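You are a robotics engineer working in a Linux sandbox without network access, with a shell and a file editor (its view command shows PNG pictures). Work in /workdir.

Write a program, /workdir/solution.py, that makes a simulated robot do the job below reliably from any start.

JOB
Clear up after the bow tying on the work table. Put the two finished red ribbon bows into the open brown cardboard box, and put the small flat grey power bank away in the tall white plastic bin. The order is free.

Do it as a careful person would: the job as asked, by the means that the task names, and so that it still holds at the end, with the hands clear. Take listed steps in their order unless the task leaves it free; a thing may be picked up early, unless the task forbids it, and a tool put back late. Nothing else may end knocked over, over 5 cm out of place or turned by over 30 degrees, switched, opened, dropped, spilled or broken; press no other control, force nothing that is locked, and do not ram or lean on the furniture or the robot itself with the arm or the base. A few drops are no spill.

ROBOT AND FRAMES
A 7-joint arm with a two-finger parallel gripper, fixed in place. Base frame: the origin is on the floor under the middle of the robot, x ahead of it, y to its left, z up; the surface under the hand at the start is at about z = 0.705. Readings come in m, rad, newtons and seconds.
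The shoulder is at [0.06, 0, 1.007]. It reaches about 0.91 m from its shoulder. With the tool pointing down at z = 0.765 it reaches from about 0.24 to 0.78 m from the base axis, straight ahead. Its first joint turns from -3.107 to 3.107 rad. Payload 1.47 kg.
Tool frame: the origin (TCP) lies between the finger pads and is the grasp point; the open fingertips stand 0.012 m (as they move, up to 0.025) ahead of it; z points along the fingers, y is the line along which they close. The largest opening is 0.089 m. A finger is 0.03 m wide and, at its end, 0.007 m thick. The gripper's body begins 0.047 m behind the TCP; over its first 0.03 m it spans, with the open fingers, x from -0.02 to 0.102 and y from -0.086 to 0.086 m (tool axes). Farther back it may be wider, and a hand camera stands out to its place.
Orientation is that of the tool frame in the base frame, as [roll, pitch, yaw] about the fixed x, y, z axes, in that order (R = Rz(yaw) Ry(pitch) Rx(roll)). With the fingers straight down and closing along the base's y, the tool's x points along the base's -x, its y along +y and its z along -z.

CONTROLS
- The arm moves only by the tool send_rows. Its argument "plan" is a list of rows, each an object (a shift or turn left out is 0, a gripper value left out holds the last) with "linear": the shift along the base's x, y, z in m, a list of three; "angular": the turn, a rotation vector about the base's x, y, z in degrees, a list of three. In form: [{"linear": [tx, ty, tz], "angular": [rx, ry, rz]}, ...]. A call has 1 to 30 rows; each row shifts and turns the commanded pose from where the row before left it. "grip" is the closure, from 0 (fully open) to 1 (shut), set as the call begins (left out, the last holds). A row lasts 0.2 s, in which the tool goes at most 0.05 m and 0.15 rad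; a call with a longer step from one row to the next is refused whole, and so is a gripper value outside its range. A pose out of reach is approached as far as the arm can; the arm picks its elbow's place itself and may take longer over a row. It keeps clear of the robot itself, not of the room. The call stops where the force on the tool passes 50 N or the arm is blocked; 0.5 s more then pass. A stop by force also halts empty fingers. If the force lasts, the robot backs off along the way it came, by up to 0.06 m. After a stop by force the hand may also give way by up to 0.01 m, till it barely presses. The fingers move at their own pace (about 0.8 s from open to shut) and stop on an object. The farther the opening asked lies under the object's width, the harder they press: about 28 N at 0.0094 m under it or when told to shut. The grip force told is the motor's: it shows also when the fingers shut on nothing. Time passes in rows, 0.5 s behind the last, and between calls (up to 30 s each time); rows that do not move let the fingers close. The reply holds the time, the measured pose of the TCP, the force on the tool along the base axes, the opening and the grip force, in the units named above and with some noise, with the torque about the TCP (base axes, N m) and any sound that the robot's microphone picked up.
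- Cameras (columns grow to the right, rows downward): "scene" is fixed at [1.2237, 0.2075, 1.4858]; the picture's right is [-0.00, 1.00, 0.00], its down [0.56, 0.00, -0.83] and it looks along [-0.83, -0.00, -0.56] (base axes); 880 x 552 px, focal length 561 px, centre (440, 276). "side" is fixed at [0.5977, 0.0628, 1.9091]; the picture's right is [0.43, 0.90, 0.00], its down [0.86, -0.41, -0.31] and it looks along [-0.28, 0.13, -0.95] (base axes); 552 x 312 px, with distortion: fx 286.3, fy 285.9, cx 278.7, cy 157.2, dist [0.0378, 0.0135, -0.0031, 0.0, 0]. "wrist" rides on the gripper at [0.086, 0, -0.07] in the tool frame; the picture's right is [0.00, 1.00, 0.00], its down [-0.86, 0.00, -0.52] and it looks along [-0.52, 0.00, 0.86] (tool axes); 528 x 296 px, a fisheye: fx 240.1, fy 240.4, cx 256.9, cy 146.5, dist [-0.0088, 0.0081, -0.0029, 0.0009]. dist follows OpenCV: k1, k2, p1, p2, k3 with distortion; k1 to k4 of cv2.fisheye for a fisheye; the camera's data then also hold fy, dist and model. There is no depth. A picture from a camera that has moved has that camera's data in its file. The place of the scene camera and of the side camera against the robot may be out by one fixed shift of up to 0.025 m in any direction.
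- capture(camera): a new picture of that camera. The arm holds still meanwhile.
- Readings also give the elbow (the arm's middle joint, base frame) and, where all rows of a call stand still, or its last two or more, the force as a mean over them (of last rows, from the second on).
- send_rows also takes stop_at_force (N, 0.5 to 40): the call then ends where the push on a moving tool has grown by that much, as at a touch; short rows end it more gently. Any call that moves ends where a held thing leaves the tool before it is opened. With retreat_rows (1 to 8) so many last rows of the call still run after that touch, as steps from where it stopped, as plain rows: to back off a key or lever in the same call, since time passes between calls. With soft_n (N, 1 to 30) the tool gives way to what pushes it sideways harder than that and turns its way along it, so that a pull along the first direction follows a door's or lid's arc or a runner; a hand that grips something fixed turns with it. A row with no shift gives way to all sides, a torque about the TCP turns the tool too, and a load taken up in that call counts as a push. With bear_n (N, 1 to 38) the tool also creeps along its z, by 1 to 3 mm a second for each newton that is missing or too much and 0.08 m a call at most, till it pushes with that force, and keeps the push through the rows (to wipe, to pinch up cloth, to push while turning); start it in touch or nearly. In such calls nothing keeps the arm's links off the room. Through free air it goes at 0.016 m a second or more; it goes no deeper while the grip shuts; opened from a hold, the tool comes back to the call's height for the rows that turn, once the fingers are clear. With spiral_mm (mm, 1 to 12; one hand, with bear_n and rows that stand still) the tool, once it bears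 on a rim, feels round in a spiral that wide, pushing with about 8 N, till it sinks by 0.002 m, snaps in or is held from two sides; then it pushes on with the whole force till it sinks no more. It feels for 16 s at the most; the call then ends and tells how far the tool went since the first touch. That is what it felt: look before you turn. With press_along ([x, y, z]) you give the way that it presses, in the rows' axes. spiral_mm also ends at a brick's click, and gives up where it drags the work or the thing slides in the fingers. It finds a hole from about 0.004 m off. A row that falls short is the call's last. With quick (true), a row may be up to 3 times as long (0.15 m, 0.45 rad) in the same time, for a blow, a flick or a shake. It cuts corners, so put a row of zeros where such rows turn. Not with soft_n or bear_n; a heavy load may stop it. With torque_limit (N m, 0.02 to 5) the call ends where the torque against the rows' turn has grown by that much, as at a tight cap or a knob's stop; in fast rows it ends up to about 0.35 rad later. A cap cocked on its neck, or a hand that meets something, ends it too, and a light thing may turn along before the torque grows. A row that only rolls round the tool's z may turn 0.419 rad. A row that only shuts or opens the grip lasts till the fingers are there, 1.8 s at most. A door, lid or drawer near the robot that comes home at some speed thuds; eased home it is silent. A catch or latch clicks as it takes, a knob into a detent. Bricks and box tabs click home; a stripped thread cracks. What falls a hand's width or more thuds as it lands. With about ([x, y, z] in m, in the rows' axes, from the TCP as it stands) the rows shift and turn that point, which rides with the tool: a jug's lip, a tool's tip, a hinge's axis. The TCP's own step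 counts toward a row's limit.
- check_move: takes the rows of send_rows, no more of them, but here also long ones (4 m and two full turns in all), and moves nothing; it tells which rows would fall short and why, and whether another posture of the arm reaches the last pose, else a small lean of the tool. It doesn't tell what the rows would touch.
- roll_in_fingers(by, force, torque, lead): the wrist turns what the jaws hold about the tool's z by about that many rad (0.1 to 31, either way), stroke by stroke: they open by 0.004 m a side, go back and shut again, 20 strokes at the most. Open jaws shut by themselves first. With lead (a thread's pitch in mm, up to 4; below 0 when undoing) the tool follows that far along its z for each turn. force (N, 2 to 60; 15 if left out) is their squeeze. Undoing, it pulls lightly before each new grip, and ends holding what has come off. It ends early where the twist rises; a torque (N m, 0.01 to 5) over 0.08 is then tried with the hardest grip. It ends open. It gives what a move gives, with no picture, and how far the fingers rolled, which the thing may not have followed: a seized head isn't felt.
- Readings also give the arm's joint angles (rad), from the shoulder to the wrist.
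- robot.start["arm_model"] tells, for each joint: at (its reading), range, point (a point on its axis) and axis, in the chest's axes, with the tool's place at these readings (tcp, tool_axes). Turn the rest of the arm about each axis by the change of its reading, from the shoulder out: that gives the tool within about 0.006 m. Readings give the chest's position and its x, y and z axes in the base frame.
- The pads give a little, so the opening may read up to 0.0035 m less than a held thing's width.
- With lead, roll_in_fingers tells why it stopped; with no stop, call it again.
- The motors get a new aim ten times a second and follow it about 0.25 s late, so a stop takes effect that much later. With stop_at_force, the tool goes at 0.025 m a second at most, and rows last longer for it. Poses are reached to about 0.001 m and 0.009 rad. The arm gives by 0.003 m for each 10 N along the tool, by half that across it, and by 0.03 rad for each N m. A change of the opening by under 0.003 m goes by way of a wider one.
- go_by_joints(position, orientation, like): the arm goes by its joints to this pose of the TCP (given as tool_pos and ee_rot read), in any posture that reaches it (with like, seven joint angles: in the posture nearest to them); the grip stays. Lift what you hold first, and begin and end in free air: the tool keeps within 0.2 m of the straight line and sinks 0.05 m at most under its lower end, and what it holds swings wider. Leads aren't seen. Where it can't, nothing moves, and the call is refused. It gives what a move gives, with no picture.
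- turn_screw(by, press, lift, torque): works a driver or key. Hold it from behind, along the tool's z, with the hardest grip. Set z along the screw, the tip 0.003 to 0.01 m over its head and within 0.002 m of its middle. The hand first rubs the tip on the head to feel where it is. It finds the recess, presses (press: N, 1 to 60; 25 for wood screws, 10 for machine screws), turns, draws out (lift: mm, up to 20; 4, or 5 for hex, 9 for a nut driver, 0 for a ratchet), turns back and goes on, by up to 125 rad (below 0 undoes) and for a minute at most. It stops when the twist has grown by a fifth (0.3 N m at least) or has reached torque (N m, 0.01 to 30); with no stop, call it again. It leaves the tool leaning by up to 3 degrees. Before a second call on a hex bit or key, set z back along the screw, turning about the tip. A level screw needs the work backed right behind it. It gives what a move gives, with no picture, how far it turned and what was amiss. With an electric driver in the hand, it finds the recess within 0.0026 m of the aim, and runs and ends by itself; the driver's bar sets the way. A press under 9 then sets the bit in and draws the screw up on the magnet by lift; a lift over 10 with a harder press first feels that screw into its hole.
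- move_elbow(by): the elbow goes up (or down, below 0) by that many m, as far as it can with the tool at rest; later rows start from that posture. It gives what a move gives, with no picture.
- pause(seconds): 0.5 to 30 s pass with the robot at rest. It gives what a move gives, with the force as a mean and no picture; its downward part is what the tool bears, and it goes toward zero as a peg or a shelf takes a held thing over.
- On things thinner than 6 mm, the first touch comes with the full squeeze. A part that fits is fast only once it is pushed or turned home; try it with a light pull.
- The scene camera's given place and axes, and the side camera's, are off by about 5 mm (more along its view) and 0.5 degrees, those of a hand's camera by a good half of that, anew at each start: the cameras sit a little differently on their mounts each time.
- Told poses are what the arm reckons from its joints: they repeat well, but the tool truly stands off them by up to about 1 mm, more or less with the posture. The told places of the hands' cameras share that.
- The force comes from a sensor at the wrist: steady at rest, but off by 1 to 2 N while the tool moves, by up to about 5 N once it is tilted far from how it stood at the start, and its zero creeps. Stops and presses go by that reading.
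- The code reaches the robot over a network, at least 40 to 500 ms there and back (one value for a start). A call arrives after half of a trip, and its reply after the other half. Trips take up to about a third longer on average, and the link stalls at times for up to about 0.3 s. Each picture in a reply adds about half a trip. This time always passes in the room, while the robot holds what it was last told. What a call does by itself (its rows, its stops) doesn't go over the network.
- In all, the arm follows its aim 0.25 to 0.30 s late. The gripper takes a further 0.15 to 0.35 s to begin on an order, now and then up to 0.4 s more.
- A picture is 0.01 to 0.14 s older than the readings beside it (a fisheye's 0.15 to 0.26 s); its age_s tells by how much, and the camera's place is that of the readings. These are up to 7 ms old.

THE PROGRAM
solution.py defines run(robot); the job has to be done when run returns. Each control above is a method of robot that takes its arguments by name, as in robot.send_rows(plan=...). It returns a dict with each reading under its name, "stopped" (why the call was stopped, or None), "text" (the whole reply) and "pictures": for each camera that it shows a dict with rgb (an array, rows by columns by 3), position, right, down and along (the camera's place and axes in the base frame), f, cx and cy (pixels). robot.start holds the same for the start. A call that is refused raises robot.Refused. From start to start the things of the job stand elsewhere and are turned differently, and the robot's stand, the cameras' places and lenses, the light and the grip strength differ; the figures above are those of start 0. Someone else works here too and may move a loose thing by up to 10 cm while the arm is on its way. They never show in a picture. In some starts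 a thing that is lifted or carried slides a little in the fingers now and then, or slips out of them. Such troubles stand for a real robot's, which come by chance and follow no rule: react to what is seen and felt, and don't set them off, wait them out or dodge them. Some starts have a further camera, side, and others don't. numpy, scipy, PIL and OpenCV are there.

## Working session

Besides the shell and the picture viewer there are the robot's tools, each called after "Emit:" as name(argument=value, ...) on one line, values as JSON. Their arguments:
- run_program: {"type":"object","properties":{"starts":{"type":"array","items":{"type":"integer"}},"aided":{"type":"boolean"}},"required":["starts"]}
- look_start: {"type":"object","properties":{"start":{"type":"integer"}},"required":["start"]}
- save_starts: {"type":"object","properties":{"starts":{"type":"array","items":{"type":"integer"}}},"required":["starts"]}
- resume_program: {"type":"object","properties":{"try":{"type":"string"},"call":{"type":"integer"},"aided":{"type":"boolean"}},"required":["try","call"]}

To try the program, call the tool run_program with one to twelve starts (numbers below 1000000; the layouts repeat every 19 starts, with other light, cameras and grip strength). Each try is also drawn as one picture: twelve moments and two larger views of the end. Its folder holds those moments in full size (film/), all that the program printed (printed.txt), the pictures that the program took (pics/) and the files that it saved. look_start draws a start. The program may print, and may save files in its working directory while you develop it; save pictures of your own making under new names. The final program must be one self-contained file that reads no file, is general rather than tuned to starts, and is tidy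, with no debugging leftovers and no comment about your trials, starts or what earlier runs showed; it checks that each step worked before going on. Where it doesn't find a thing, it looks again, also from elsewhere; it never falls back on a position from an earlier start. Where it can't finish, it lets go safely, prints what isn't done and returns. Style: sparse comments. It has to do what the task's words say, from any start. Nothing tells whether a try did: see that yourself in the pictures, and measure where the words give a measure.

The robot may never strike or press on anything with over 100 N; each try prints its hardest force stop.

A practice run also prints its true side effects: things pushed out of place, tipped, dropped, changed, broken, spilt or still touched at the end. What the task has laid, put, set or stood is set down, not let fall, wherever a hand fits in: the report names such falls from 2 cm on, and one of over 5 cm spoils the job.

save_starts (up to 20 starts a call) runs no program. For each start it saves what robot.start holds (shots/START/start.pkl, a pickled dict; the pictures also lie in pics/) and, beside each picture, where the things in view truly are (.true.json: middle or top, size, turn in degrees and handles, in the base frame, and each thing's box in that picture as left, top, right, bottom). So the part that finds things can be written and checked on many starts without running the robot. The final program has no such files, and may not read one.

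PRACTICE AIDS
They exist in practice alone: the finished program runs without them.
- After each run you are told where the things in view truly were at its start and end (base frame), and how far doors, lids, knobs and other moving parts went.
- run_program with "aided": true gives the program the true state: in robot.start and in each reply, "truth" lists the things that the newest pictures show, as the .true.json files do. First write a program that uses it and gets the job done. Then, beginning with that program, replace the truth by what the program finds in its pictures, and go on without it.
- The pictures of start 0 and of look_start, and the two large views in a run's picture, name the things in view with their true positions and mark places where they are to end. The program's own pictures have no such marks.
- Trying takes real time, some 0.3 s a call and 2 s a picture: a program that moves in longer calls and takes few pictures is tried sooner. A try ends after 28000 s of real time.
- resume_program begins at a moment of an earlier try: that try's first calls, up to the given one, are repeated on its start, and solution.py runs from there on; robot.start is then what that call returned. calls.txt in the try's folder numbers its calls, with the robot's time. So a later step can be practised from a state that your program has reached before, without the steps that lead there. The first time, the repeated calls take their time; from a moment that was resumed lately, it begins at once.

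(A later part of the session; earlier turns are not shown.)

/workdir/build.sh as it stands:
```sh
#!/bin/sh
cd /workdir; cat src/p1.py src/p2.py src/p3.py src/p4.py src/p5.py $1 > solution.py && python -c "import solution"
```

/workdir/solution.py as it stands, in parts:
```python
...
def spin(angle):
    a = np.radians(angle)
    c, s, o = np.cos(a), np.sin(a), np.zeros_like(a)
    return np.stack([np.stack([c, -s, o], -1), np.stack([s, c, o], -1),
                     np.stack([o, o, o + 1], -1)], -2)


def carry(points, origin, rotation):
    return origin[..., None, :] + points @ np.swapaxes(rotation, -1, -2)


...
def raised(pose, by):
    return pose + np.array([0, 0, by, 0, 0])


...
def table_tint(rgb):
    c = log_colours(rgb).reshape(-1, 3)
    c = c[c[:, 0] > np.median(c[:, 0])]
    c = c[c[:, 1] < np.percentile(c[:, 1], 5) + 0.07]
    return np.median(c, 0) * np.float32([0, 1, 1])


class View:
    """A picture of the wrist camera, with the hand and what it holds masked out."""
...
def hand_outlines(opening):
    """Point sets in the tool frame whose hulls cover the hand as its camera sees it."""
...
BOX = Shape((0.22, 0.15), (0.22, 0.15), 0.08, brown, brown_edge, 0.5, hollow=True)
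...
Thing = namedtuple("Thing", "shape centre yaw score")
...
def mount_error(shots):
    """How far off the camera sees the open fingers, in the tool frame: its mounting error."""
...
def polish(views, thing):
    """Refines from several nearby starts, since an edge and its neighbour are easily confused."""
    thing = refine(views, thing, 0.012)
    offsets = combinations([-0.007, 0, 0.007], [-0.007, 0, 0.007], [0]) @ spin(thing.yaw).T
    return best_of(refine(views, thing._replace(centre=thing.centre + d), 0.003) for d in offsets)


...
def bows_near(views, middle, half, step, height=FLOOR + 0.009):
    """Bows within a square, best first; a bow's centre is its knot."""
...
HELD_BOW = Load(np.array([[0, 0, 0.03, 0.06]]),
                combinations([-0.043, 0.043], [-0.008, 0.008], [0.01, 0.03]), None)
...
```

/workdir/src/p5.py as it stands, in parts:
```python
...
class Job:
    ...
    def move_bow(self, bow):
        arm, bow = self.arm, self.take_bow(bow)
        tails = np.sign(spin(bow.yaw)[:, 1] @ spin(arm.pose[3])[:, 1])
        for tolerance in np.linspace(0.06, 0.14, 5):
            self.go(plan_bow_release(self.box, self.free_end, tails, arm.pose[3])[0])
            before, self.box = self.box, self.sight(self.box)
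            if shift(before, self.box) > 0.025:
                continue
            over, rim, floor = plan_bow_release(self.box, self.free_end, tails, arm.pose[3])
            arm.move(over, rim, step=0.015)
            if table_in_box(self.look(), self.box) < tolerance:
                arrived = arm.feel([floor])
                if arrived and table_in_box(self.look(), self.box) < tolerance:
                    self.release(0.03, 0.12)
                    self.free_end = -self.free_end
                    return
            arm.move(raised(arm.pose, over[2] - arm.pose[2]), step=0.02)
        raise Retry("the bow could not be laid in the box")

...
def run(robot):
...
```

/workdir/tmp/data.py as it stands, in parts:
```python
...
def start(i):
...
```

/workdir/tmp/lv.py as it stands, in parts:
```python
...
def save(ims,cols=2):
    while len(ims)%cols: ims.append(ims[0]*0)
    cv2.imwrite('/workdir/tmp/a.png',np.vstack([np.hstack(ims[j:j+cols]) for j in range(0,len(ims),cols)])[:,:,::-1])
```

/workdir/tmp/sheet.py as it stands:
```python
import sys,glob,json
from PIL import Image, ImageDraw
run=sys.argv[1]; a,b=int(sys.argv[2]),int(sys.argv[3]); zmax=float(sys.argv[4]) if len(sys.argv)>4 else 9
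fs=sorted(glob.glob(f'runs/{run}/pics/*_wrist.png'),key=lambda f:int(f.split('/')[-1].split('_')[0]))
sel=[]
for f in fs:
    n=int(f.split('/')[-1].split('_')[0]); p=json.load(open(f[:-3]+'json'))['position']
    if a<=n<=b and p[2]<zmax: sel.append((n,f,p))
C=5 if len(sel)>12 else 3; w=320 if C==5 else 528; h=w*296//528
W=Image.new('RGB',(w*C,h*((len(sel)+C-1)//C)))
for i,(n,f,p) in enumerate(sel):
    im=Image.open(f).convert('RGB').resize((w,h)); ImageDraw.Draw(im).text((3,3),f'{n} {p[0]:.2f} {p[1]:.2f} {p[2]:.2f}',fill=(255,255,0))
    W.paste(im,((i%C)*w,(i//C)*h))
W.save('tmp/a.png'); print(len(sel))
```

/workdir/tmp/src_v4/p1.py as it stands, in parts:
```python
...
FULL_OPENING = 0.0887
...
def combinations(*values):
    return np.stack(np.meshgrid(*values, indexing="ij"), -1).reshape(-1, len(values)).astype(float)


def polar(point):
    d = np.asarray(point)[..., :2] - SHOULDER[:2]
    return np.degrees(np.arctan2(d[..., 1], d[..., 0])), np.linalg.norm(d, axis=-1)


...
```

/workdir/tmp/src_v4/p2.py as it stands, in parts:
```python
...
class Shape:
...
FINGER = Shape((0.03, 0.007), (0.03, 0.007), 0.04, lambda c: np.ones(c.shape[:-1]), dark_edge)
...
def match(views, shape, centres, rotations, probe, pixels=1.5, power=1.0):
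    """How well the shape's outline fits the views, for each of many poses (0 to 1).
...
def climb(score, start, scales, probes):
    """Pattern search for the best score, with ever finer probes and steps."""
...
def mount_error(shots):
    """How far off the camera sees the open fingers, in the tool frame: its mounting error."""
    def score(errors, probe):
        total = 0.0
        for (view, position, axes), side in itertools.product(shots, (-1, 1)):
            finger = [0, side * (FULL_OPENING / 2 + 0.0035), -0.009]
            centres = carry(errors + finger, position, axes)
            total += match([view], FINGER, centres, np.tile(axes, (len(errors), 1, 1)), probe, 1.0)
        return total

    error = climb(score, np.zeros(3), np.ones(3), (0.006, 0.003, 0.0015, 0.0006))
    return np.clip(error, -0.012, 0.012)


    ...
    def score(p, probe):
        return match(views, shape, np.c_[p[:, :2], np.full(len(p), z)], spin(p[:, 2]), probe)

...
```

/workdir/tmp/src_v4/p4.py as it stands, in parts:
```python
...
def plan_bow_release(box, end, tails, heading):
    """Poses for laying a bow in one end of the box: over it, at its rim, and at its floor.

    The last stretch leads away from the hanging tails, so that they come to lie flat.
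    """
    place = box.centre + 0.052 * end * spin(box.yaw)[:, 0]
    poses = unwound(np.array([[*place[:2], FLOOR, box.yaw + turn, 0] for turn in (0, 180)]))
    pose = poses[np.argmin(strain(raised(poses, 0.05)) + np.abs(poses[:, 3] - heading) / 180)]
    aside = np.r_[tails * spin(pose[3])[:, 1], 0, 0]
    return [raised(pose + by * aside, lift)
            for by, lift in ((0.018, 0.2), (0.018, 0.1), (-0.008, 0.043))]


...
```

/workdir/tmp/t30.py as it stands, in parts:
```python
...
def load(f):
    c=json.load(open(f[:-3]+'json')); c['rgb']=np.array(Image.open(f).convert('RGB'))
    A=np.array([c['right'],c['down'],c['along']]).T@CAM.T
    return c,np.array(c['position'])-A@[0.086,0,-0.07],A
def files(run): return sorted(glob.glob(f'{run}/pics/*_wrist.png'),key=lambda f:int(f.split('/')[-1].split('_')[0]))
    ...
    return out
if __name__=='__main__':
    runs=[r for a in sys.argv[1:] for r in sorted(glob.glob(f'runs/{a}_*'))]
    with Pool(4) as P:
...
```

```bash
cd /workdir && ./build.sh; cat runs/042_start230/log.txt | cut -c1-200 | grep -v '^ [0-9]* t[0-9]* n' | head -40
```

```text
recover done
 4 PIC 0 bow(0.636 0.137 0.713 y96.0 t0) box(0.363 -0.078 0.745 y-158.0 t0) bow(0.649 0.230 0.713 y-94.0 t0) bank(0.350 0.270 0.715 y90.0 t0) bin(0.356 0.617 0.840 y-60.0 t0)
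 6 PIC 1 bow(0.636 0.137 0.713 y96.0 t0) box(0.363 -0.078 0.745 y-158.0 t0) bow(0.649 0.230 0.713 y-94.0 t0) bank(0.350 0.270 0.715 y90.0 t0) bin(0.356 0.617 0.840 y-60.0 t0)
identify BIN(0.363 0.612 120 s0.60) BOX(0.372 -0.069 112 s0.82) FLAT(0.352 0.273 93 s0.85) [bow(0.648 0.236 88 s1.15), bow(0.634 0.142 276 s1.14)] boxed 0 mount [-0.001, -0.0, -0.012]
 10 PIC 2 bow(0.636 0.137 0.713 y96.0 t0) box(0.363 -0.078 0.745 y-158.0 t0) bow(0.649 0.230 0.713 y-94.0 t0) bank(0.350 0.270 0.715 y90.0 t0) bin(0.356 0.617 0.840 y-60.0 t0)
sight bow(0.650 0.238 84 s1.17) shift 0.005621
 13 PIC 3 bow(0.636 0.137 0.713 y96.0 t0) box(0.363 -0.078 0.745 y-158.0 t0) bow(0.649 0.230 0.713 y-94.0 t0) bank(0.350 0.270 0.715 y90.0 t0) bin(0.356 0.617 0.840 y-60.0 t0)
sight bow(0.652 0.245 84 s0.84) shift 0.00728
surround done
 20 PIC 4 bow(0.636 0.137 0.713 y96.0 t0) box(0.363 -0.078 0.745 y-158.0 t0) bow(0.378 -0.131 0.883 y-68.0 t0) bank(0.350 0.270 0.715 y90.0 t0) bin(0.356 0.617 0.840 y-60.0 t0)
RETRY in sight a thing is not as it was
RETRY in move_bow a thing is not as it was
recover done
 27 PIC 5 bow(0.636 0.137 0.713 y96.0 t0) box(0.363 -0.078 0.745 y-158.0 t0) bow(0.648 0.232 0.713 y-96.0 t0) bank(0.350 0.270 0.715 y90.0 t0) bin(0.356 0.617 0.840 y-60.0 t0)
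 29 PIC 6 bow(0.636 0.137 0.713 y96.0 t0) box(0.363 -0.078 0.745 y-158.0 t0) bow(0.648 0.232 0.713 y-96.0 t0) bank(0.350 0.270 0.715 y90.0 t0) bin(0.356 0.617 0.840 y-60.0 t0)
identify BIN(0.363 0.612 120 s0.59) BOX(0.372 -0.068 112 s0.80) FLAT(0.352 0.274 92 s0.86) [bow(0.634 0.142 276 s1.15), bow(0.646 0.238 88 s1.15)] boxed 0 mount [-0.001, -0.0, -0.012]
 33 PIC 7 bow(0.636 0.137 0.713 y96.0 t0) box(0.363 -0.078 0.745 y-158.0 t0) bow(0.648 0.232 0.713 y-96.0 t0) bank(0.350 0.270 0.715 y90.0 t0) bin(0.356 0.617 0.840 y-60.0 t0)
sight bow(0.637 0.139 276 s1.17) shift 0.004243
 36 PIC 8 bow(0.636 0.137 0.713 y96.0 t0) box(0.363 -0.078 0.745 y-158.0 t0) bow(0.648 0.232 0.713 y-96.0 t0) bank(0.350 0.270 0.715 y90.0 t0) bin(0.356 0.617 0.840 y-60.0 t0)
sight bow(0.637 0.143 276 s0.94) shift 0.004
surround done
 43 PIC 9 bow(0.409 -0.112 0.883 y112.0 t0) box(0.363 -0.078 0.745 y-158.0 t0) bow(0.648 0.232 0.713 y-96.0 t0) bank(0.350 0.270 0.715 y90.0 t0) bin(0.356 0.617 0.840 y-60.0 t0)
RETRY in sight a thing is not as it was
RETRY in move_bow a thing is not as it was
recover done
 50 PIC 10 bow(0.636 0.140 0.713 y94.0 t0) box(0.363 -0.078 0.745 y-158.0 t0) bow(0.648 0.232 0.713 y-96.0 t0) bank(0.350 0.270 0.715 y90.0 t0) bin(0.356 0.617 0.840 y-60.0 t0)
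 52 PIC 11 bow(0.636 0.140 0.713 y94.0 t0) box(0.363 -0.078 0.745 y-158.0 t0) bow(0.648 0.232 0.713 y-96.0 t0) bank(0.350 0.270 0.715 y90.0 t0) bin(0.356 0.617 0.840 y-60.0 t0)
identify BIN(0.363 0.612 120 s0.60) BOX(0.372 -0.069 112 s0.81) FLAT(0.352 0.273 92 s0.86) [bow(0.634 0.144 276 s1.13), bow(0.646 0.238 88 s1.12)] boxed 0 mount [-0.001, -0.0, -0.012]
```

```bash
cd /workdir && cat tmp/lv.py; cat > tmp/t31.py <<'E'
import sys,pickle
sys.path.insert(0,'/workdir')
from solution import *
L=pickle.load(open('runs/042_start230/log.pkl','rb'))
def pose(e): return np.array(e['reply']['tool_pos']),Rotation.from_euler('xyz',e['reply']['ee_rot']).as_matrix()
tint=table_tint(L[0]['cam']['rgb'])
for k in (0,2,4):
    p,A=pose(L[k]); c=L[k]['cam']
    print('cam in tool',((np.array(c['position'])-p)@A).round(4),(A.T@np.array(c['along'])).round(4))
def view(k,mount,held=False):
    p,A=pose(L[k]); c=dict(L[k]['cam']); c['position']=np.array(c['position'])-A@mount
    h=hand_outlines(L[k]['reply']['width'])+([HELD_BOW.corners] if held else [])
    return View(c,tint,[carry(x,p,A) for x in h])
print('mount from pic0',mount_error([(View(L[0]['cam'],tint,[]),*pose(L[0]))]),mount_error([(View(L[1]['cam'],tint,[]),*pose(L[1]))]))
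box=Thing(BOX,np.array([.372,-.069,.745]),112,1); true=Thing(BOX,np.array([.363,-.078,.745]),112,1)
for z in (-0.016,-0.012,-0.008,-0.004,0,0.004):
    m=np.array([-0.001,0,z])
    out=[]
    for k in (4,9):
        s=polish([view(k,m,True)],box); out.append((s.centre[:2].round(3).tolist(),round(s.yaw),round(s.score,2)))
    s=polish([view(0,m),view(1,m)],box)
    print(z,out,s.centre[:2].round(3),round(s.score,2),[b.centre[:2].round(3) for k in (2,3) for b in bows_near([view(k,m)],np.array([.649,.23]),.03,.001)[:1]])
E
python tmp/t31.py; grep -h -o 'mount \[[^]]*\]' runs/0[23]*/log.txt runs/040*/log.txt 2>/dev/null | uniq | sort | uniq -c | sort -k5 | awk '{print $3,$4,$5}' | tr '\n' ' '
```

```text
import sys,pickle; sys.path.insert(0,'/workdir')
from solution import *
from PIL import Image
class Run:
    def __init__(s,name):
        s.name=name; s.L=pickle.load(open(f'/workdir/runs/{name}/log.pkl','rb'))
        s.tint=table_tint(s.L[0]['cam']['rgb'])
        import re
        m=re.search(r'mount (\[.*\])',open(f'/workdir/runs/{name}/log.txt').read()); s.mount=np.array(eval(m.group(1))) if m else np.zeros(3)
    def view(s,k,load=None):
        e=s.L[k]; r=e['reply']; ax=Rotation.from_euler('xyz',r['ee_rot']).as_matrix(); pos=np.array(r['tool_pos'])
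        cam=dict(e['cam']); cam['position']=np.asarray(cam['position'])-ax@s.mount
        h=hand_outlines(r['width'])+([load.corners] if load else [])
        return View(cam,s.tint,[carry(p,pos,ax) for p in h])
    def truth(s,k,word):
        return [t for t in s.L[k]['truth'] if t['name'].endswith(word)]
def draw(v,things,scale=2):
    im=cv2.resize((255*(v.camera['rgb']/255.)**.75).astype(np.uint8),None,fx=scale,fy=scale,interpolation=cv2.INTER_CUBIC)
    for t in things:
        for p in v.project(carry(t.shape.points,t.centre,spin(t.yaw))): cv2.circle(im,tuple(((p+.5)*scale).astype(int).tolist()),1,(255,0,255),-1)
    return im
def save(ims,cols=2):
    while len(ims)%cols: ims.append(ims[0]*0)
    cv2.imwrite('/workdir/tmp/a.png',np.vstack([np.hstack(ims[j:j+cols]) for j in range(0,len(ims),cols)])[:,:,::-1])
cam in tool [ 0.087  -0.     -0.0692] [-5.173e-01  5.000e-04  8.558e-01]
cam in tool [ 0.0861  0.001  -0.07  ] [-0.5167  0.0013  0.8562]
cam in tool [ 0.0861  0.0009 -0.0701] [-5.171e-01  7.000e-04  8.559e-01]
mount from pic0 [-0.00054  0.      -0.0027 ] [-0.00126  0.0009  -0.0036 ]
-0.016 [([0.353, -0.071], 114, 0.3), ([0.371, -0.071], 112, 0.34)] [ 0.376 -0.071] 0.7 [array([0.649, 0.241]), array([0.652, 0.25 ])]
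-0.012 [([0.359, -0.075], 112, 0.31), ([0.357, -0.071], 112, 0.26)] [ 0.372 -0.069] 0.82 [array([0.649, 0.238]), array([0.651, 0.244])]
-0.008 [([0.361, -0.074], 112, 0.65), ([0.364, -0.076], 108, 0.43)] [ 0.369 -0.07 ] 0.83 [array([0.649, 0.235]), array([0.651, 0.24 ])]
-0.004 [([0.363, -0.075], 112, 0.84), ([0.363, -0.076], 110, 0.71)] [ 0.369 -0.077] 0.85 [array([0.649, 0.232]), array([0.65 , 0.235])]
0 [([0.364, -0.078], 112, 0.89), ([0.364, -0.079], 112, 0.71)] [ 0.366 -0.079] 0.86 [array([0.649, 0.229]), array([0.65, 0.23])]
0.004 [([0.365, -0.082], 112, 0.91), ([0.365, -0.082], 112, 0.7)] [ 0.359 -0.08 ] 0.88 [array([0.649, 0.227]), array([0.649, 0.225])]
[0.0, -0.002, -0.001] [0.001, -0.002, -0.001] [0.001, -0.003, -0.001] [0.001, 0.001, -0.001] [0.003, 0.0, -0.001] [0.003, 0.001, -0.001] [0.001, -0.001, -0.002] [0.001, -0.002, -0.002] [0.003, -0.002, -0.002] [-0.001, -0.001, -0.002] [0.001, 0.001, -0.002] [0.003, -0.003, -0.002] [-0.0, -0.0, -0.003] [0.002, 0.0, -0.003] [0.003, 0.001, -0.003] [0.004, -0.006, -0.003] [-0.001, 0.0, -0.004] [-0.003, -0.001, -0.004] [0.002, -0.001, -0.004] [0.003, -0.001, -0.004] [-0.001, -0.0, -0.004] [0.001, -0.001, -0.004] [0.003, -0.0, -0.005] [0.003, 0.0, -0.005] [0.001, -0.001, -0.006] [0.003, 0.0, -0.006] [0.005, -0.004, -0.006] [0.004, -0.002, -0.007] [0.003, 0.002, -0.007] [0.003, -0.001, -0.009] [-0.004, -0.002, -0.0] [0.0, -0.003, -0.0] [-0.001, -0.002, 0.002] [-0.0, -0.001, 0.003] [-0.002, -0.001, 0.003] [0.002, 0.002, 0.003] [0.003, -0.004, 0.003] [0.001, 0.0, 0.003] [0.002, -0.0, 0.004] [0.001, -0.001, 0.0] 
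```

```bash
cd /workdir && cat > tmp/t32.py <<'E'
import sys,glob,json,re,pickle
sys.path.insert(0,'/workdir'); sys.path.insert(0,'/workdir/tmp')
from t30 import *
def one(run):
    fs=files(run); S=[load(f) for f in fs]
    tint=table_tint(S[1][0]['rgb'])
    shots=[(View(c,tint,[]),p,A) for k,(c,p,A) in enumerate(S) if k==0 or (p[2]>1.13 and abs(np.degrees(np.arcsin(A[2,0]))-31)<1.5)]
    est=np.array([mount_error([s]) for s in shots[:8]])*1000
    old=mount_error([shots[1],shots[0]])*1000
    med=np.median(est,0)
    return f'{run[5:]} old{old.round().astype(int).tolist()} med{med.round(1).tolist()} z:{est[:,2].round().astype(int).tolist()} x:{est[:,0].round().astype(int).tolist()} y:{est[:,1].round().astype(int).tolist()}'.replace(', ',',')
if __name__=='__main__':
    runs=[r for a in sys.argv[1:] for r in sorted(glob.glob(f'runs/{a}_*'))]
    with Pool(2) as P:
        for o in P.imap(one,runs): print(o)
E
time python tmp/t32.py 036 039 041; python - <<'E'
import json,glob,pickle,numpy as np
from scipy.spatial.transform import Rotation
seen=set()
for f in glob.glob('/workdir/shots/*/start.pkl'):
    s=pickle.load(open(f,'rb')); c=s['pictures']['wrist']; A=Rotation.from_euler('xyz',s['ee_rot']).as_matrix()
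    seen.add((tuple(((np.array(c['position'])-s['tool_pos'])@A).round(4)),tuple((A.T@c['along']).round(3)),c['f'],c['cx'],c['rgb'].shape))
for x in list(seen)[:8]: print(x)
E
```

```text
036_start200 old[4,0,-4] med[4.1,0.4,-4.3] z:[-4,-4,-4,-4,-12,-5,-12,-4] x:[4,4,4,4,4,4,4,4] y:[0,0,0,0,0,1,0,0]
036_start201 old[0,-1,3] med[-0.4,-0.5,3.2] z:[3,3,3,3,4,4,3,4] x:[0,0,0,0,0,0,0,0] y:[-1,-1,-1,-1,-1,-1,-1,-1]
036_start202 old[-2,1,1] med[-2.2,1.4,2.2] z:[1,2,2,2,2,2,1,2] x:[-2,-2,-2,-2,-2,-2,-5,-2] y:[1,1,1,1,1,1,-5,1]
036_start203 old[4,-3,-4] med[3.5,-2.5,-3.6] z:[-4,-4,-3,-12,-3,-3,-10,-3] x:[4,4,3,3,3,4,-12,4] y:[-3,-3,-2,-3,-3,-2,5,-2]
036_start204 old[3,4,-3] med[2.9,3.6,-2.2] z:[-3,-2,-2,-2,-3,-2,-7,-2] x:[3,3,3,3,3,3,-12,3] y:[4,4,4,4,4,4,3,4]
036_start205 old[0,1,-4] med[0.0,0.9,-3.5] z:[-4,-4,-4,-4,-3,-3,12,-3] x:[0,0,0,0,0,0,2,0] y:[1,1,1,1,1,1,-4,1]
036_start206 old[0,0,-4] med[-0.4,0.0,-3.5] z:[-4,-4,-3,-12,-3,-3,-4,-3] x:[0,0,-1,0,-1,-1,0,-1] y:[0,0,0,0,0,0,0,0]
036_start207 old[3,-2,-4] med[3.2,-2.3,-3.8] z:[-4,-4,-4,-3,-3,-3,-12,-4] x:[3,4,4,3,3,3,-12,4] y:[-2,-2,-2,-2,-2,-2,-6,-2]
036_start208 old[0,1,-5] med[0.0,0.5,-4.6] z:[-5,-5,-5,-4,-4,-5,-12,-4] x:[0,0,0,0,0,0,-12,0] y:[1,1,1,1,1,1,6,1]
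036_start209 old[2,1,0] med[2.3,0.5,0.5] z:[0,1,1,1,0,0,1,1] x:[3,2,2,2,2,2,2,2] y:[1,1,1,1,1,1,1,1]
036_start210 old[3,-1,0] med[3.1,-1.3,0.9] z:[0,1,1,1,1,1,-11,1] x:[3,3,3,3,3,3,-10,3] y:[-1,-1,-1,-1,-1,-1,9,-1]
036_start211 old[2,-1,0] med[1.9,-0.9,0.5] z:[0,0,1,0,1,1,12,1] x:[2,2,2,2,2,2,9,2] y:[-1,-1,-1,-1,-1,-1,-5,-1]
039_start212 old[1,-1,-8] med[1.1,-0.9,-8.3] z:[-8,-8,-8,-8,-8,-8,-12,-8] x:[1,1,1,1,1,1,-12,1] y:[-1,-1,-1,-1,-1,-1,8,-1]
039_start213 old[-4,-2,2] med[-3.9,-1.8,2.3] z:[2,2,3,2,3,2,-12,2] x:[-3,-4,-4,-4,-4,-4,-12,-4] y:[-2,-2,-2,-2,-2,-2,-9,-2]
039_start214 old[4,0,-2] med[3.7,0.0,-1.7] z:[-2,-2,-2,-1,-1,-1,-12,-2] x:[4,4,4,4,4,4,-12,4] y:[0,0,0,0,0,0,12,0]
039_start215 old[-4,-1,0] med[-3.6,-0.5,0.5] z:[0,1,1,1,1,1,1,1] x:[-3,-4,-4,-4,-4,-4,-4,-4] y:[-1,-1,-1,-1,-1,-1,-1,-1]
039_start216 old[3,-1,-1] med[3.1,-1.3,-1.1] z:[-1,-1,-1,-1,-1,-1,-11,-1] x:[3,3,3,3,3,3,-6,3] y:[-1,-1,-1,-1,-1,-1,12,-1]
039_start217 old[1,-1,4] med[0.5,-0.9,4.1] z:[4,4,4,4,4,4,4,4] x:[1,1,0,1,0,1,1,1] y:[-1,-1,-1,-1,-1,-1,-1,-1]
039_start218 old[6,-1,-10] med[5.9,-1.3,-10.0] z:[-10,-10,-10,-12,-10,-10,-10,-10] x:[6,6,6,6,6,6,6,6] y:[-1,-1,-1,-1,-1,-1,-1,-1]
039_start219 old[-2,-1,2] med[-2.2,-0.9,3.0] z:[2,3,3,3,3,2,3,4] x:[-2,-2,-2,-2,-2,-2,-2,-3] y:[-1,-1,-1,-1,-1,-1,-1,-1]
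039_start220 old[0,1,-4] med[-0.4,0.9,-3.2] z:[-4,-4,-3,-4,-3,-2,4,-3] x:[0,0,-1,0,0,-1,-11,-1] y:[1,1,1,1,1,1,6,1]
039_start221 old[3,0,-3] med[2.3,0.0,-3.1] z:[-4,-3,-3,-3,-3,-12,12,-3] x:[3,3,2,2,2,3,-12,2] y:[0,0,0,0,0,0,12,0]
039_start222 old[0,-2,2] med[-0.4,-1.8,1.9] z:[2,2,3,2,-3,2,2,3] x:[-1,0,-1,0,0,0,0,-1] y:[-2,-2,-2,-2,-2,-2,-2,-2]
039_start223 old[0,0,-5] med[-0.5,0.0,-4.3] z:[-5,-5,-4,-5,-4,-4,-4,-4] x:[0,-1,-1,-1,-1,-1,-1,-1] y:[0,0,0,0,0,0,0,0]
041_start224 old[-4,-2,2] med[-4.0,-2.3,1.8] z:[2,2,2,2,2,2,2,2] x:[-4,-4,-4,-4,-4,-4,-4,-4] y:[-2,-2,-2,-2,-2,-2,-2,-2]
041_start225 old[-3,-2,2] med[-3.1,-2.3,3.2] z:[2,3,3,4,4,3,3,3] x:[-3,-3,-3,-3,-3,-3,-3,-3] y:[-2,-2,-2,-2,-2,-2,-2,-2]
041_start226 old[4,-3,-6] med[3.6,-3.1,-6.2] z:[-6,-6,-6,-6,-6,-6,3,-6] x:[4,4,4,4,4,4,-5,4] y:[-3,-3,-3,-3,-3,-3,12,-3]
041_start227 old[2,-2,-2] med[1.4,-2.1,-1.6] z:[-1,-2,-2,-1,-1,-1,-2,-2] x:[1,1,1,1,1,1,1,1] y:[-2,-2,-2,-2,-2,-2,-2,-2]
041_start228 old[2,0,-8] med[1.8,0.4,-7.4] z:[-8,-7,-7,-7,-7,-7,-7,-7] x:[2,2,2,1,1,1,2,2] y:[0,0,0,0,0,0,0,0]
041_start229 old[1,2,1] med[0.8,1.8,1.3] z:[1,1,2,2,2,1,-4,1] x:[1,1,1,1,1,1,-12,1] y:[2,2,2,2,2,2,4,2]
041_start230 old[-1,0,-4] med[-1.3,-0.4,-7.7] z:[-4,-12,-3,-12,-3,-12,-3,-12] x:[-1,-1,-2,-1,-2,-1,-2,-1] y:[0,0,0,0,0,0,0,0]
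041_start231 old[1,1,1] med[1.3,0.9,0.5] z:[1,1,1,1,1,1,-8,1] x:[1,1,1,1,1,1,-11,1] y:[1,1,1,1,1,1,4,1]
041_start232 old[-1,0,-3] med[-1.3,0.0,-3.1] z:[-3,-3,-3,-3,-3,-3,-12,-3] x:[-1,-1,-1,-1,-1,-1,-12,-1] y:[0,0,0,0,0,0,-11,0]
041_start233 old[-4,-1,-1] med[-3.8,-1.3,-1.4] z:[-1,-1,-1,-1,0,-1,-12,-1] x:[-4,-4,-4,-4,-4,-4,-1,-4] y:[-1,-1,-1,-1,-1,-1,8,-1]
041_start234 old[4,0,-12] med[3.5,0.0,-3.4] z:[-3,-12,-3,-12,-3,-3,-12,-3] x:[4,4,3,4,3,3,4,3] y:[0,0,0,0,0,0,0,0]
041_start235 old[0,1,-1] med[0.4,0.9,-0.3] z:[-1,-1,0,0,0,0,-1,0] x:[0,1,1,0,0,0,1,1] y:[1,1,1,1,1,1,1,1]
((np.float64(0.0867), np.float64(0.0003), np.float64(-0.0699)), (np.float64(-0.518), np.float64(-0.0), np.float64(0.855)), 240.1, 256.9, (296, 528, 3))
((np.float64(0.0872), np.float64(0.0005), np.float64(-0.0698)), (np.float64(-0.518), np.float64(0.001), np.float64(0.856)), 240.1, 256.9, (296, 528, 3))
((np.float64(0.0859), np.float64(-0.0006), np.float64(-0.0698)), (np.float64(-0.517), np.float64(-0.001), np.float64(0.856)), 240.1, 256.9, (296, 528, 3))
((np.float64(0.0874), np.float64(0.0004), np.float64(-0.0702)), (np.float64(-0.517), np.float64(0.001), np.float64(0.856)), 240.1, 256.9, (296, 528, 3))
((np.float64(0.0855), np.float64(-0.0005), np.float64(-0.07)), (np.float64(-0.518), np.float64(0.001), np.float64(0.855)), 240.1, 256.9, (296, 528, 3))
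((np.float64(0.0853), np.float64(-0.0007), np.float64(-0.0702)), (np.float64(-0.516), np.float64(0.001), np.float64(0.857)), 240.1, 256.9, (296, 528, 3))
((np.float64(0.0859), np.float64(-0.001), np.float64(-0.0698)), (np.float64(-0.517), np.float64(0.001), np.float64(0.856)), 240.1, 256.9, (296, 528, 3))
((np.float64(0.0851), np.float64(0.0005), np.float64(-0.0698)), (np.float64(-0.517), np.float64(0.001), np.float64(0.856)), 240.1, 256.9, (296, 528, 3))
real	0m11.293s
user	0m18.797s
sys	0m1.009s
```

```bash
cd /workdir && cat > tmp/t33.py <<'E'
import sys
sys.path.insert(0,'/workdir'); sys.path.insert(0,'/workdir/tmp')
from t30 import *
ims=[]
for run,idx,xy in (('041_start230',1,(-.0013,-.0004)),('041_start234',1,(.0035,0)),('036_start206',3,(-.0004,0)),('039_start218',3,(.006,-.0013))):
    fs=files('runs/'+run); S=[load(f) for f in fs]; tint=table_tint(S[1][0]['rgb'])
    shots=[(View(c,tint,[]),p,A) for k,(c,p,A) in enumerate(S) if k==0 or (p[2]>1.13 and abs(np.degrees(np.arcsin(A[2,0]))-31)<1.5)]
    v,p,A=shots[idx]
    zs=np.arange(-20,13,2)*.001; E=np.c_[0*zs+xy[0],0*zs+xy[1],zs]
    print(run,(zs*1000).round().astype(int).tolist())
    for probe in (0.006,0.003,0.0015,0.0006):
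        t=sum(match([v],FINGER,carry(E+[0,s*(FULL_OPENING/2+.0035),-.009],p,A),np.tile(A,(len(E),1,1)),probe,1.0) for s in(-1,1))
        print(' ',probe,(t*50).round().astype(int).tolist())
    print(' ',mount_error([shots[idx]]))
    ims.append(v.camera['rgb'])
Image.fromarray(np.vstack([np.hstack(ims[:2]),np.hstack(ims[2:])])).save('tmp/a.png')
E
python tmp/t33.py
```

```text
041_start230 [-20, -18, -16, -14, -12, -10, -8, -6, -4, -2, 0, 2, 4, 6, 8, 10, 12]
  0.006 [82, 83, 85, 91, 93, 90, 89, 85, 81, 80, 74, 68, 66, 60, 56, 48, 45]
  0.003 [64, 68, 66, 68, 68, 71, 79, 85, 84, 80, 70, 67, 55, 48, 45, 44, 41]
  0.0015 [61, 56, 63, 59, 63, 60, 63, 71, 82, 77, 62, 53, 49, 44, 40, 39, 36]
  0.0006 [51, 45, 52, 46, 51, 48, 51, 50, 65, 59, 44, 41, 39, 35, 32, 30, 27]
  [-0.00126 -0.00036 -0.0117 ]
041_start234 [-20, -18, -16, -14, -12, -10, -8, -6, -4, -2, 0, 2, 4, 6, 8, 10, 12]
  0.006 [80, 78, 84, 86, 88, 89, 90, 86, 83, 82, 76, 72, 71, 64, 58, 49, 44]
  0.003 [57, 63, 60, 64, 62, 71, 75, 82, 81, 79, 73, 69, 54, 46, 43, 41, 39]
  0.0015 [52, 54, 56, 56, 57, 57, 58, 70, 75, 74, 62, 52, 48, 42, 39, 37, 34]
  0.0006 [42, 38, 44, 41, 45, 42, 44, 46, 58, 53, 41, 37, 35, 32, 29, 27, 24]
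  [ 0.0036  0.     -0.012 ]
036_start206 [-20, -18, -16, -14, -12, -10, -8, -6, -4, -2, 0, 2, 4, 6, 8, 10, 12]
  0.006 [78, 79, 81, 86, 85, 84, 84, 81, 77, 76, 71, 67, 65, 61, 57, 52, 49]
  0.003 [62, 62, 64, 65, 64, 66, 73, 75, 76, 73, 66, 65, 53, 48, 47, 45, 43]
  0.0015 [56, 53, 59, 56, 59, 57, 59, 63, 71, 68, 60, 51, 48, 43, 40, 39, 36]
  0.0006 [43, 39, 44, 41, 46, 43, 45, 43, 53, 51, 41, 37, 35, 34, 29, 28, 26]
  [ 0.00018  0.      -0.012  ]
039_start218 [-20, -18, -16, -14, -12, -10, -8, -6, -4, -2, 0, 2, 4, 6, 8, 10, 12]
  0.006 [81, 82, 82, 85, 82, 80, 76, 73, 71, 69, 66, 58, 53, 50, 48, 43, 40]
  0.003 [66, 64, 69, 71, 76, 77, 73, 70, 61, 55, 51, 48, 45, 42, 40, 38, 36]
  0.0015 [62, 60, 63, 59, 68, 71, 65, 56, 59, 48, 44, 41, 37, 36, 33, 31, 27]
  0.0006 [50, 54, 50, 54, 53, 61, 52, 47, 47, 42, 36, 34, 31, 29, 26, 24, 21]
  [ 0.00594 -0.00126 -0.012  ]
```

View /workdir/tmp/a.png

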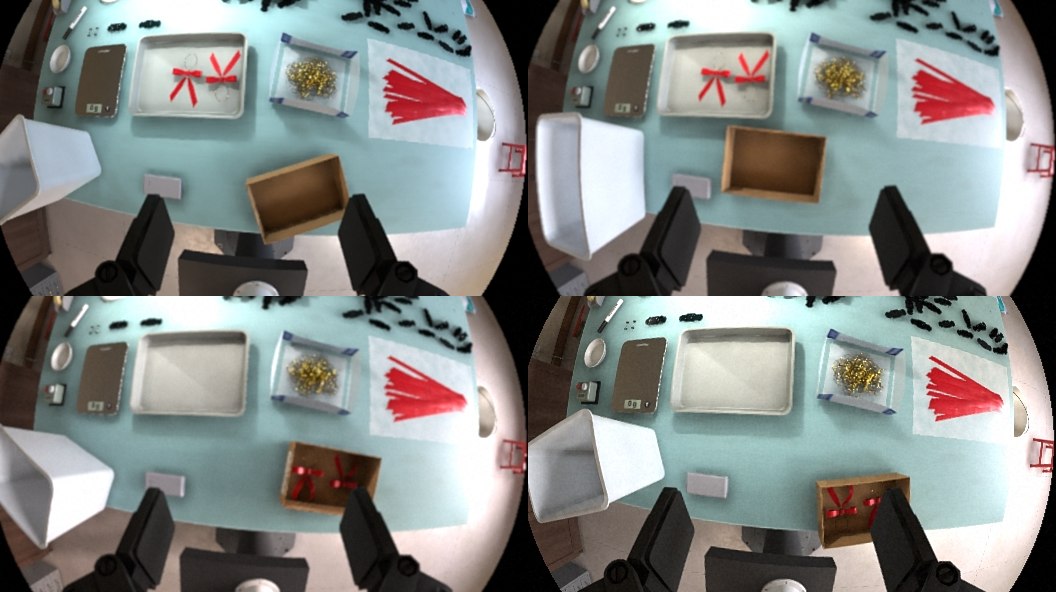

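```bash
cd /workdir && python - <<'E'
p='src/p2.py'; s=open(p).read()
a="""    error = climb(score, np.zeros(3), np.ones(3), (0.006, 0.003, 0.0015, 0.0006))
    return np.clip(error, -0.012, 0.012)
"""
b="""    errors = 0.002 * combinations(range(-5, 6), range(-5, 6), range(-8, 9))
    return climb(score, errors[score(errors, 0.002).argmax()], np.ones(3), (0.0015, 0.0006))
"""
assert a in s; open(p,'w').write(s.replace(a,b))
E
./build.sh; cat > tmp/t32.py <<'E'
import sys,glob,json,re,pickle
sys.path.insert(0,'/workdir'); sys.path.insert(0,'/workdir/tmp')
from t30 import *
def one(run):
    fs=files(run); S=[load(f) for f in fs]
    if len(S)<3: return None
    tint=table_tint(S[1][0]['rgb'])
    shots=[(View(c,tint,[]),p,A) for k,(c,p,A) in enumerate(S) if k==0 or (p[2]>1.165 and abs(np.degrees(np.arcsin(A[2,0]))-31)<1.5 and polar(p)[1]<0.51 and min(abs(polar(p)[0]-a) for a in (5,58,-35))<1)]
    if len(shots)<3: return None
    est=np.array([mount_error([s]) for s in shots[:6]])*1000
    new=mount_error([shots[1],shots[0]])*1000
    med=np.median(est,0)
    return run[5:],med,np.abs(est-med).max(),np.abs(new-med).max(),len(est)
if __name__=='__main__':
    runs=[r for a in sys.argv[1:] for r in sorted(glob.glob(f'runs/{a}_*'))]
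    with Pool(2) as P: R=[o for o in P.imap(one,runs) if o]
    print(len(R),'runs',sum(r[4] for r in R),'pictures; worst single',max(r[2] for r in R),'worst used',max(r[3] for r in R),'sd',np.std([r[1] for r in R],0).round(1),'max',np.abs([r[1] for r in R]).max(0).round(1))
    for r in R:
        if r[2]>1.6 or r[3]>1.3: print(r)
E
time python tmp/t32.py '0[12]?' 036 039 040 041 042
python tmp/sheet.py 041_start227 0 400 1.4; sed -n '1,130p' runs/041_start227/calls.txt | awk '{printf "%s:%s%s ",$1,$2,substr($4,1,1)}' | fold -w 200
```

```text
112 runs 587 pictures; worst single 6.5600000000000005 worst used 0.9100000000000001 sd [2.  1.5 3.5] max [5.8 6.  9.6]
('027_start45', array([ 0.9 , -1.1 , -0.18]), np.float64(6.5600000000000005), np.float64(0.56), 6)
33
1:0.8s 2:7.5s 3:8.3s 4:8.4c 5:12.2s 6:12.3c 7:17.1s 8:21.7s 9:22.5s 10:22.6c 11:24.6s 12:27.9s 13:28.0c 14:29.9s 15:31.6s 16:33.2s 17:35.1s 18:37.5s 19:41.8s 20:41.9c 21:45.2s 22:45.3c 23:48.6s 24:48.
7c 25:50.2s 26:53.5s 27:55.0s 28:58.8s 29:59.7s 30:59.8c 31:61.8s 32:65.0s 33:65.1c 34:67.2s 35:68.8s 36:70.3s 37:71.5s 38:74.0s 39:77.8s 40:77.9c 41:81.1s 42:81.2c 43:84.5s 44:84.6c 45:86.2s 46:89.4s
 47:92.0s 48:93.7s 49:96.9s 50:97.0c 51:100.7s 52:100.8c 53:105.6s 54:108.1s 55:108.2c 56:110.5s 57:114.8s 58:115.6s 59:115.7c 60:117.5s 61:120.8s 62:120.9c 63:123.7s 64:124.5s 65:126.3s 66:127.2s 67:
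127.3c 68:130.3s 69:131.5s 70:136.3s 71:136.4c 72:140.2s 73:140.4c 74:147.2s 75:149.7s 76:149.8c 77:152.0s 78:156.4s 79:157.2s 80:157.4c 81:159.2s 82:162.4s 83:162.5c 84:164.2s 85:166.7s 86:171.4s 87:
173.4s 88:177.3s 89:178.8s 90:181.4s 91:183.4s 92:189.2s 93:190.1s 94:190.2c 95:192.0s 96:195.2s 97:195.3c 98:197.5s 99:197.6c 100:200.1s 101:200.2c 102:205.0s 103:205.2c 104:210.3s 105:210.4c 106:217
.1s 107:221.0s 108:223.0s 109:226.6s 110:227.8s 111:234.5s 112:236.3s 113:238.2s 114:239.8s 115:239.9c 116:240.9s 117:245.5s 118:245.7c 119:249.4s 120:249.5c 
real	1m5.578s
user	1m44.912s
sys	0m17.380s
```

View /workdir/tmp/a.png

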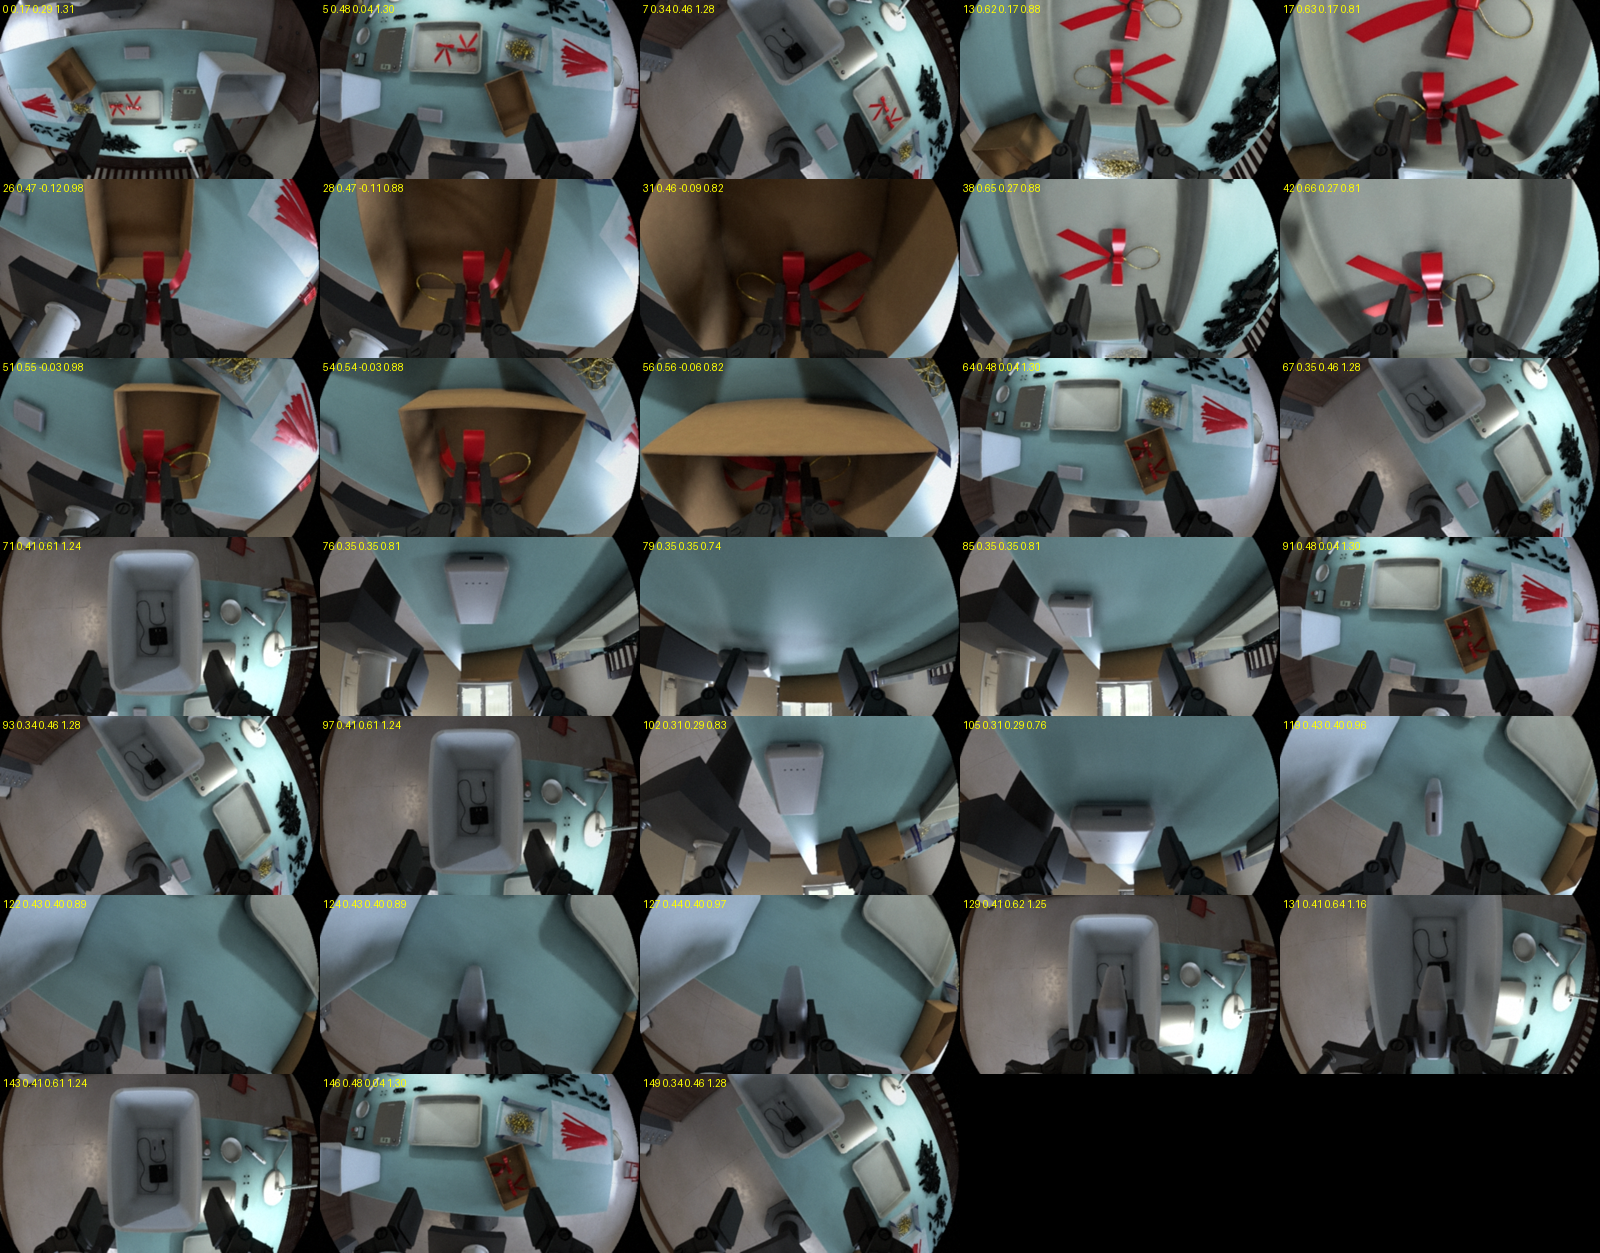

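```bash
cd /workdir && python - <<'E'
p='src/p4.py'; s=open(p).read()
a='''    """Poses for laying a bow in one end of the box: over it, at its rim, and at its floor.

    The last stretch leads away from the hanging tails, so that they come to lie flat.
    """
'''
b='''    """Poses for seeing the whole box, and then over one end of it, at its rim and at its floor.

    The last stretch leads away from the hanging tails, so that they come to lie flat.
    """
'''
assert a in s; s=s.replace(a,b)
a='''    aside = np.r_[tails * spin(pose[3])[:, 1], 0, 0]
    return [raised(pose + by * aside, lift)
            for by, lift in ((0.018, 0.2), (0.018, 0.1), (-0.008, 0.043))]
'''
b='''    lookout = np.r_[box.centre[:2] + 0.052 * spin(pose[3])[:2, 0], pose[2:]]
    aside = np.r_[tails * spin(pose[3])[:, 1], 0, 0]
    return [raised(lookout, 0.2), raised(pose + 0.018 * aside, 0.2),
            raised(pose + 0.018 * aside, 0.1), raised(pose - 0.008 * aside, 0.043)]
'''
assert a in s; s=s.replace(a,b); open(p,'w').write(s)
p='src/p5.py'; s=open(p).read()
a="            over, rim, floor = plan_bow_release("
assert a in s; s=s.replace(a,"            _, over, rim, floor = plan_bow_release("); open(p,'w').write(s)
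E
./build.sh && awk 'length>100' solution.py | wc -l && cp solution.py tmp/final_v4.py
```

```text
0
```

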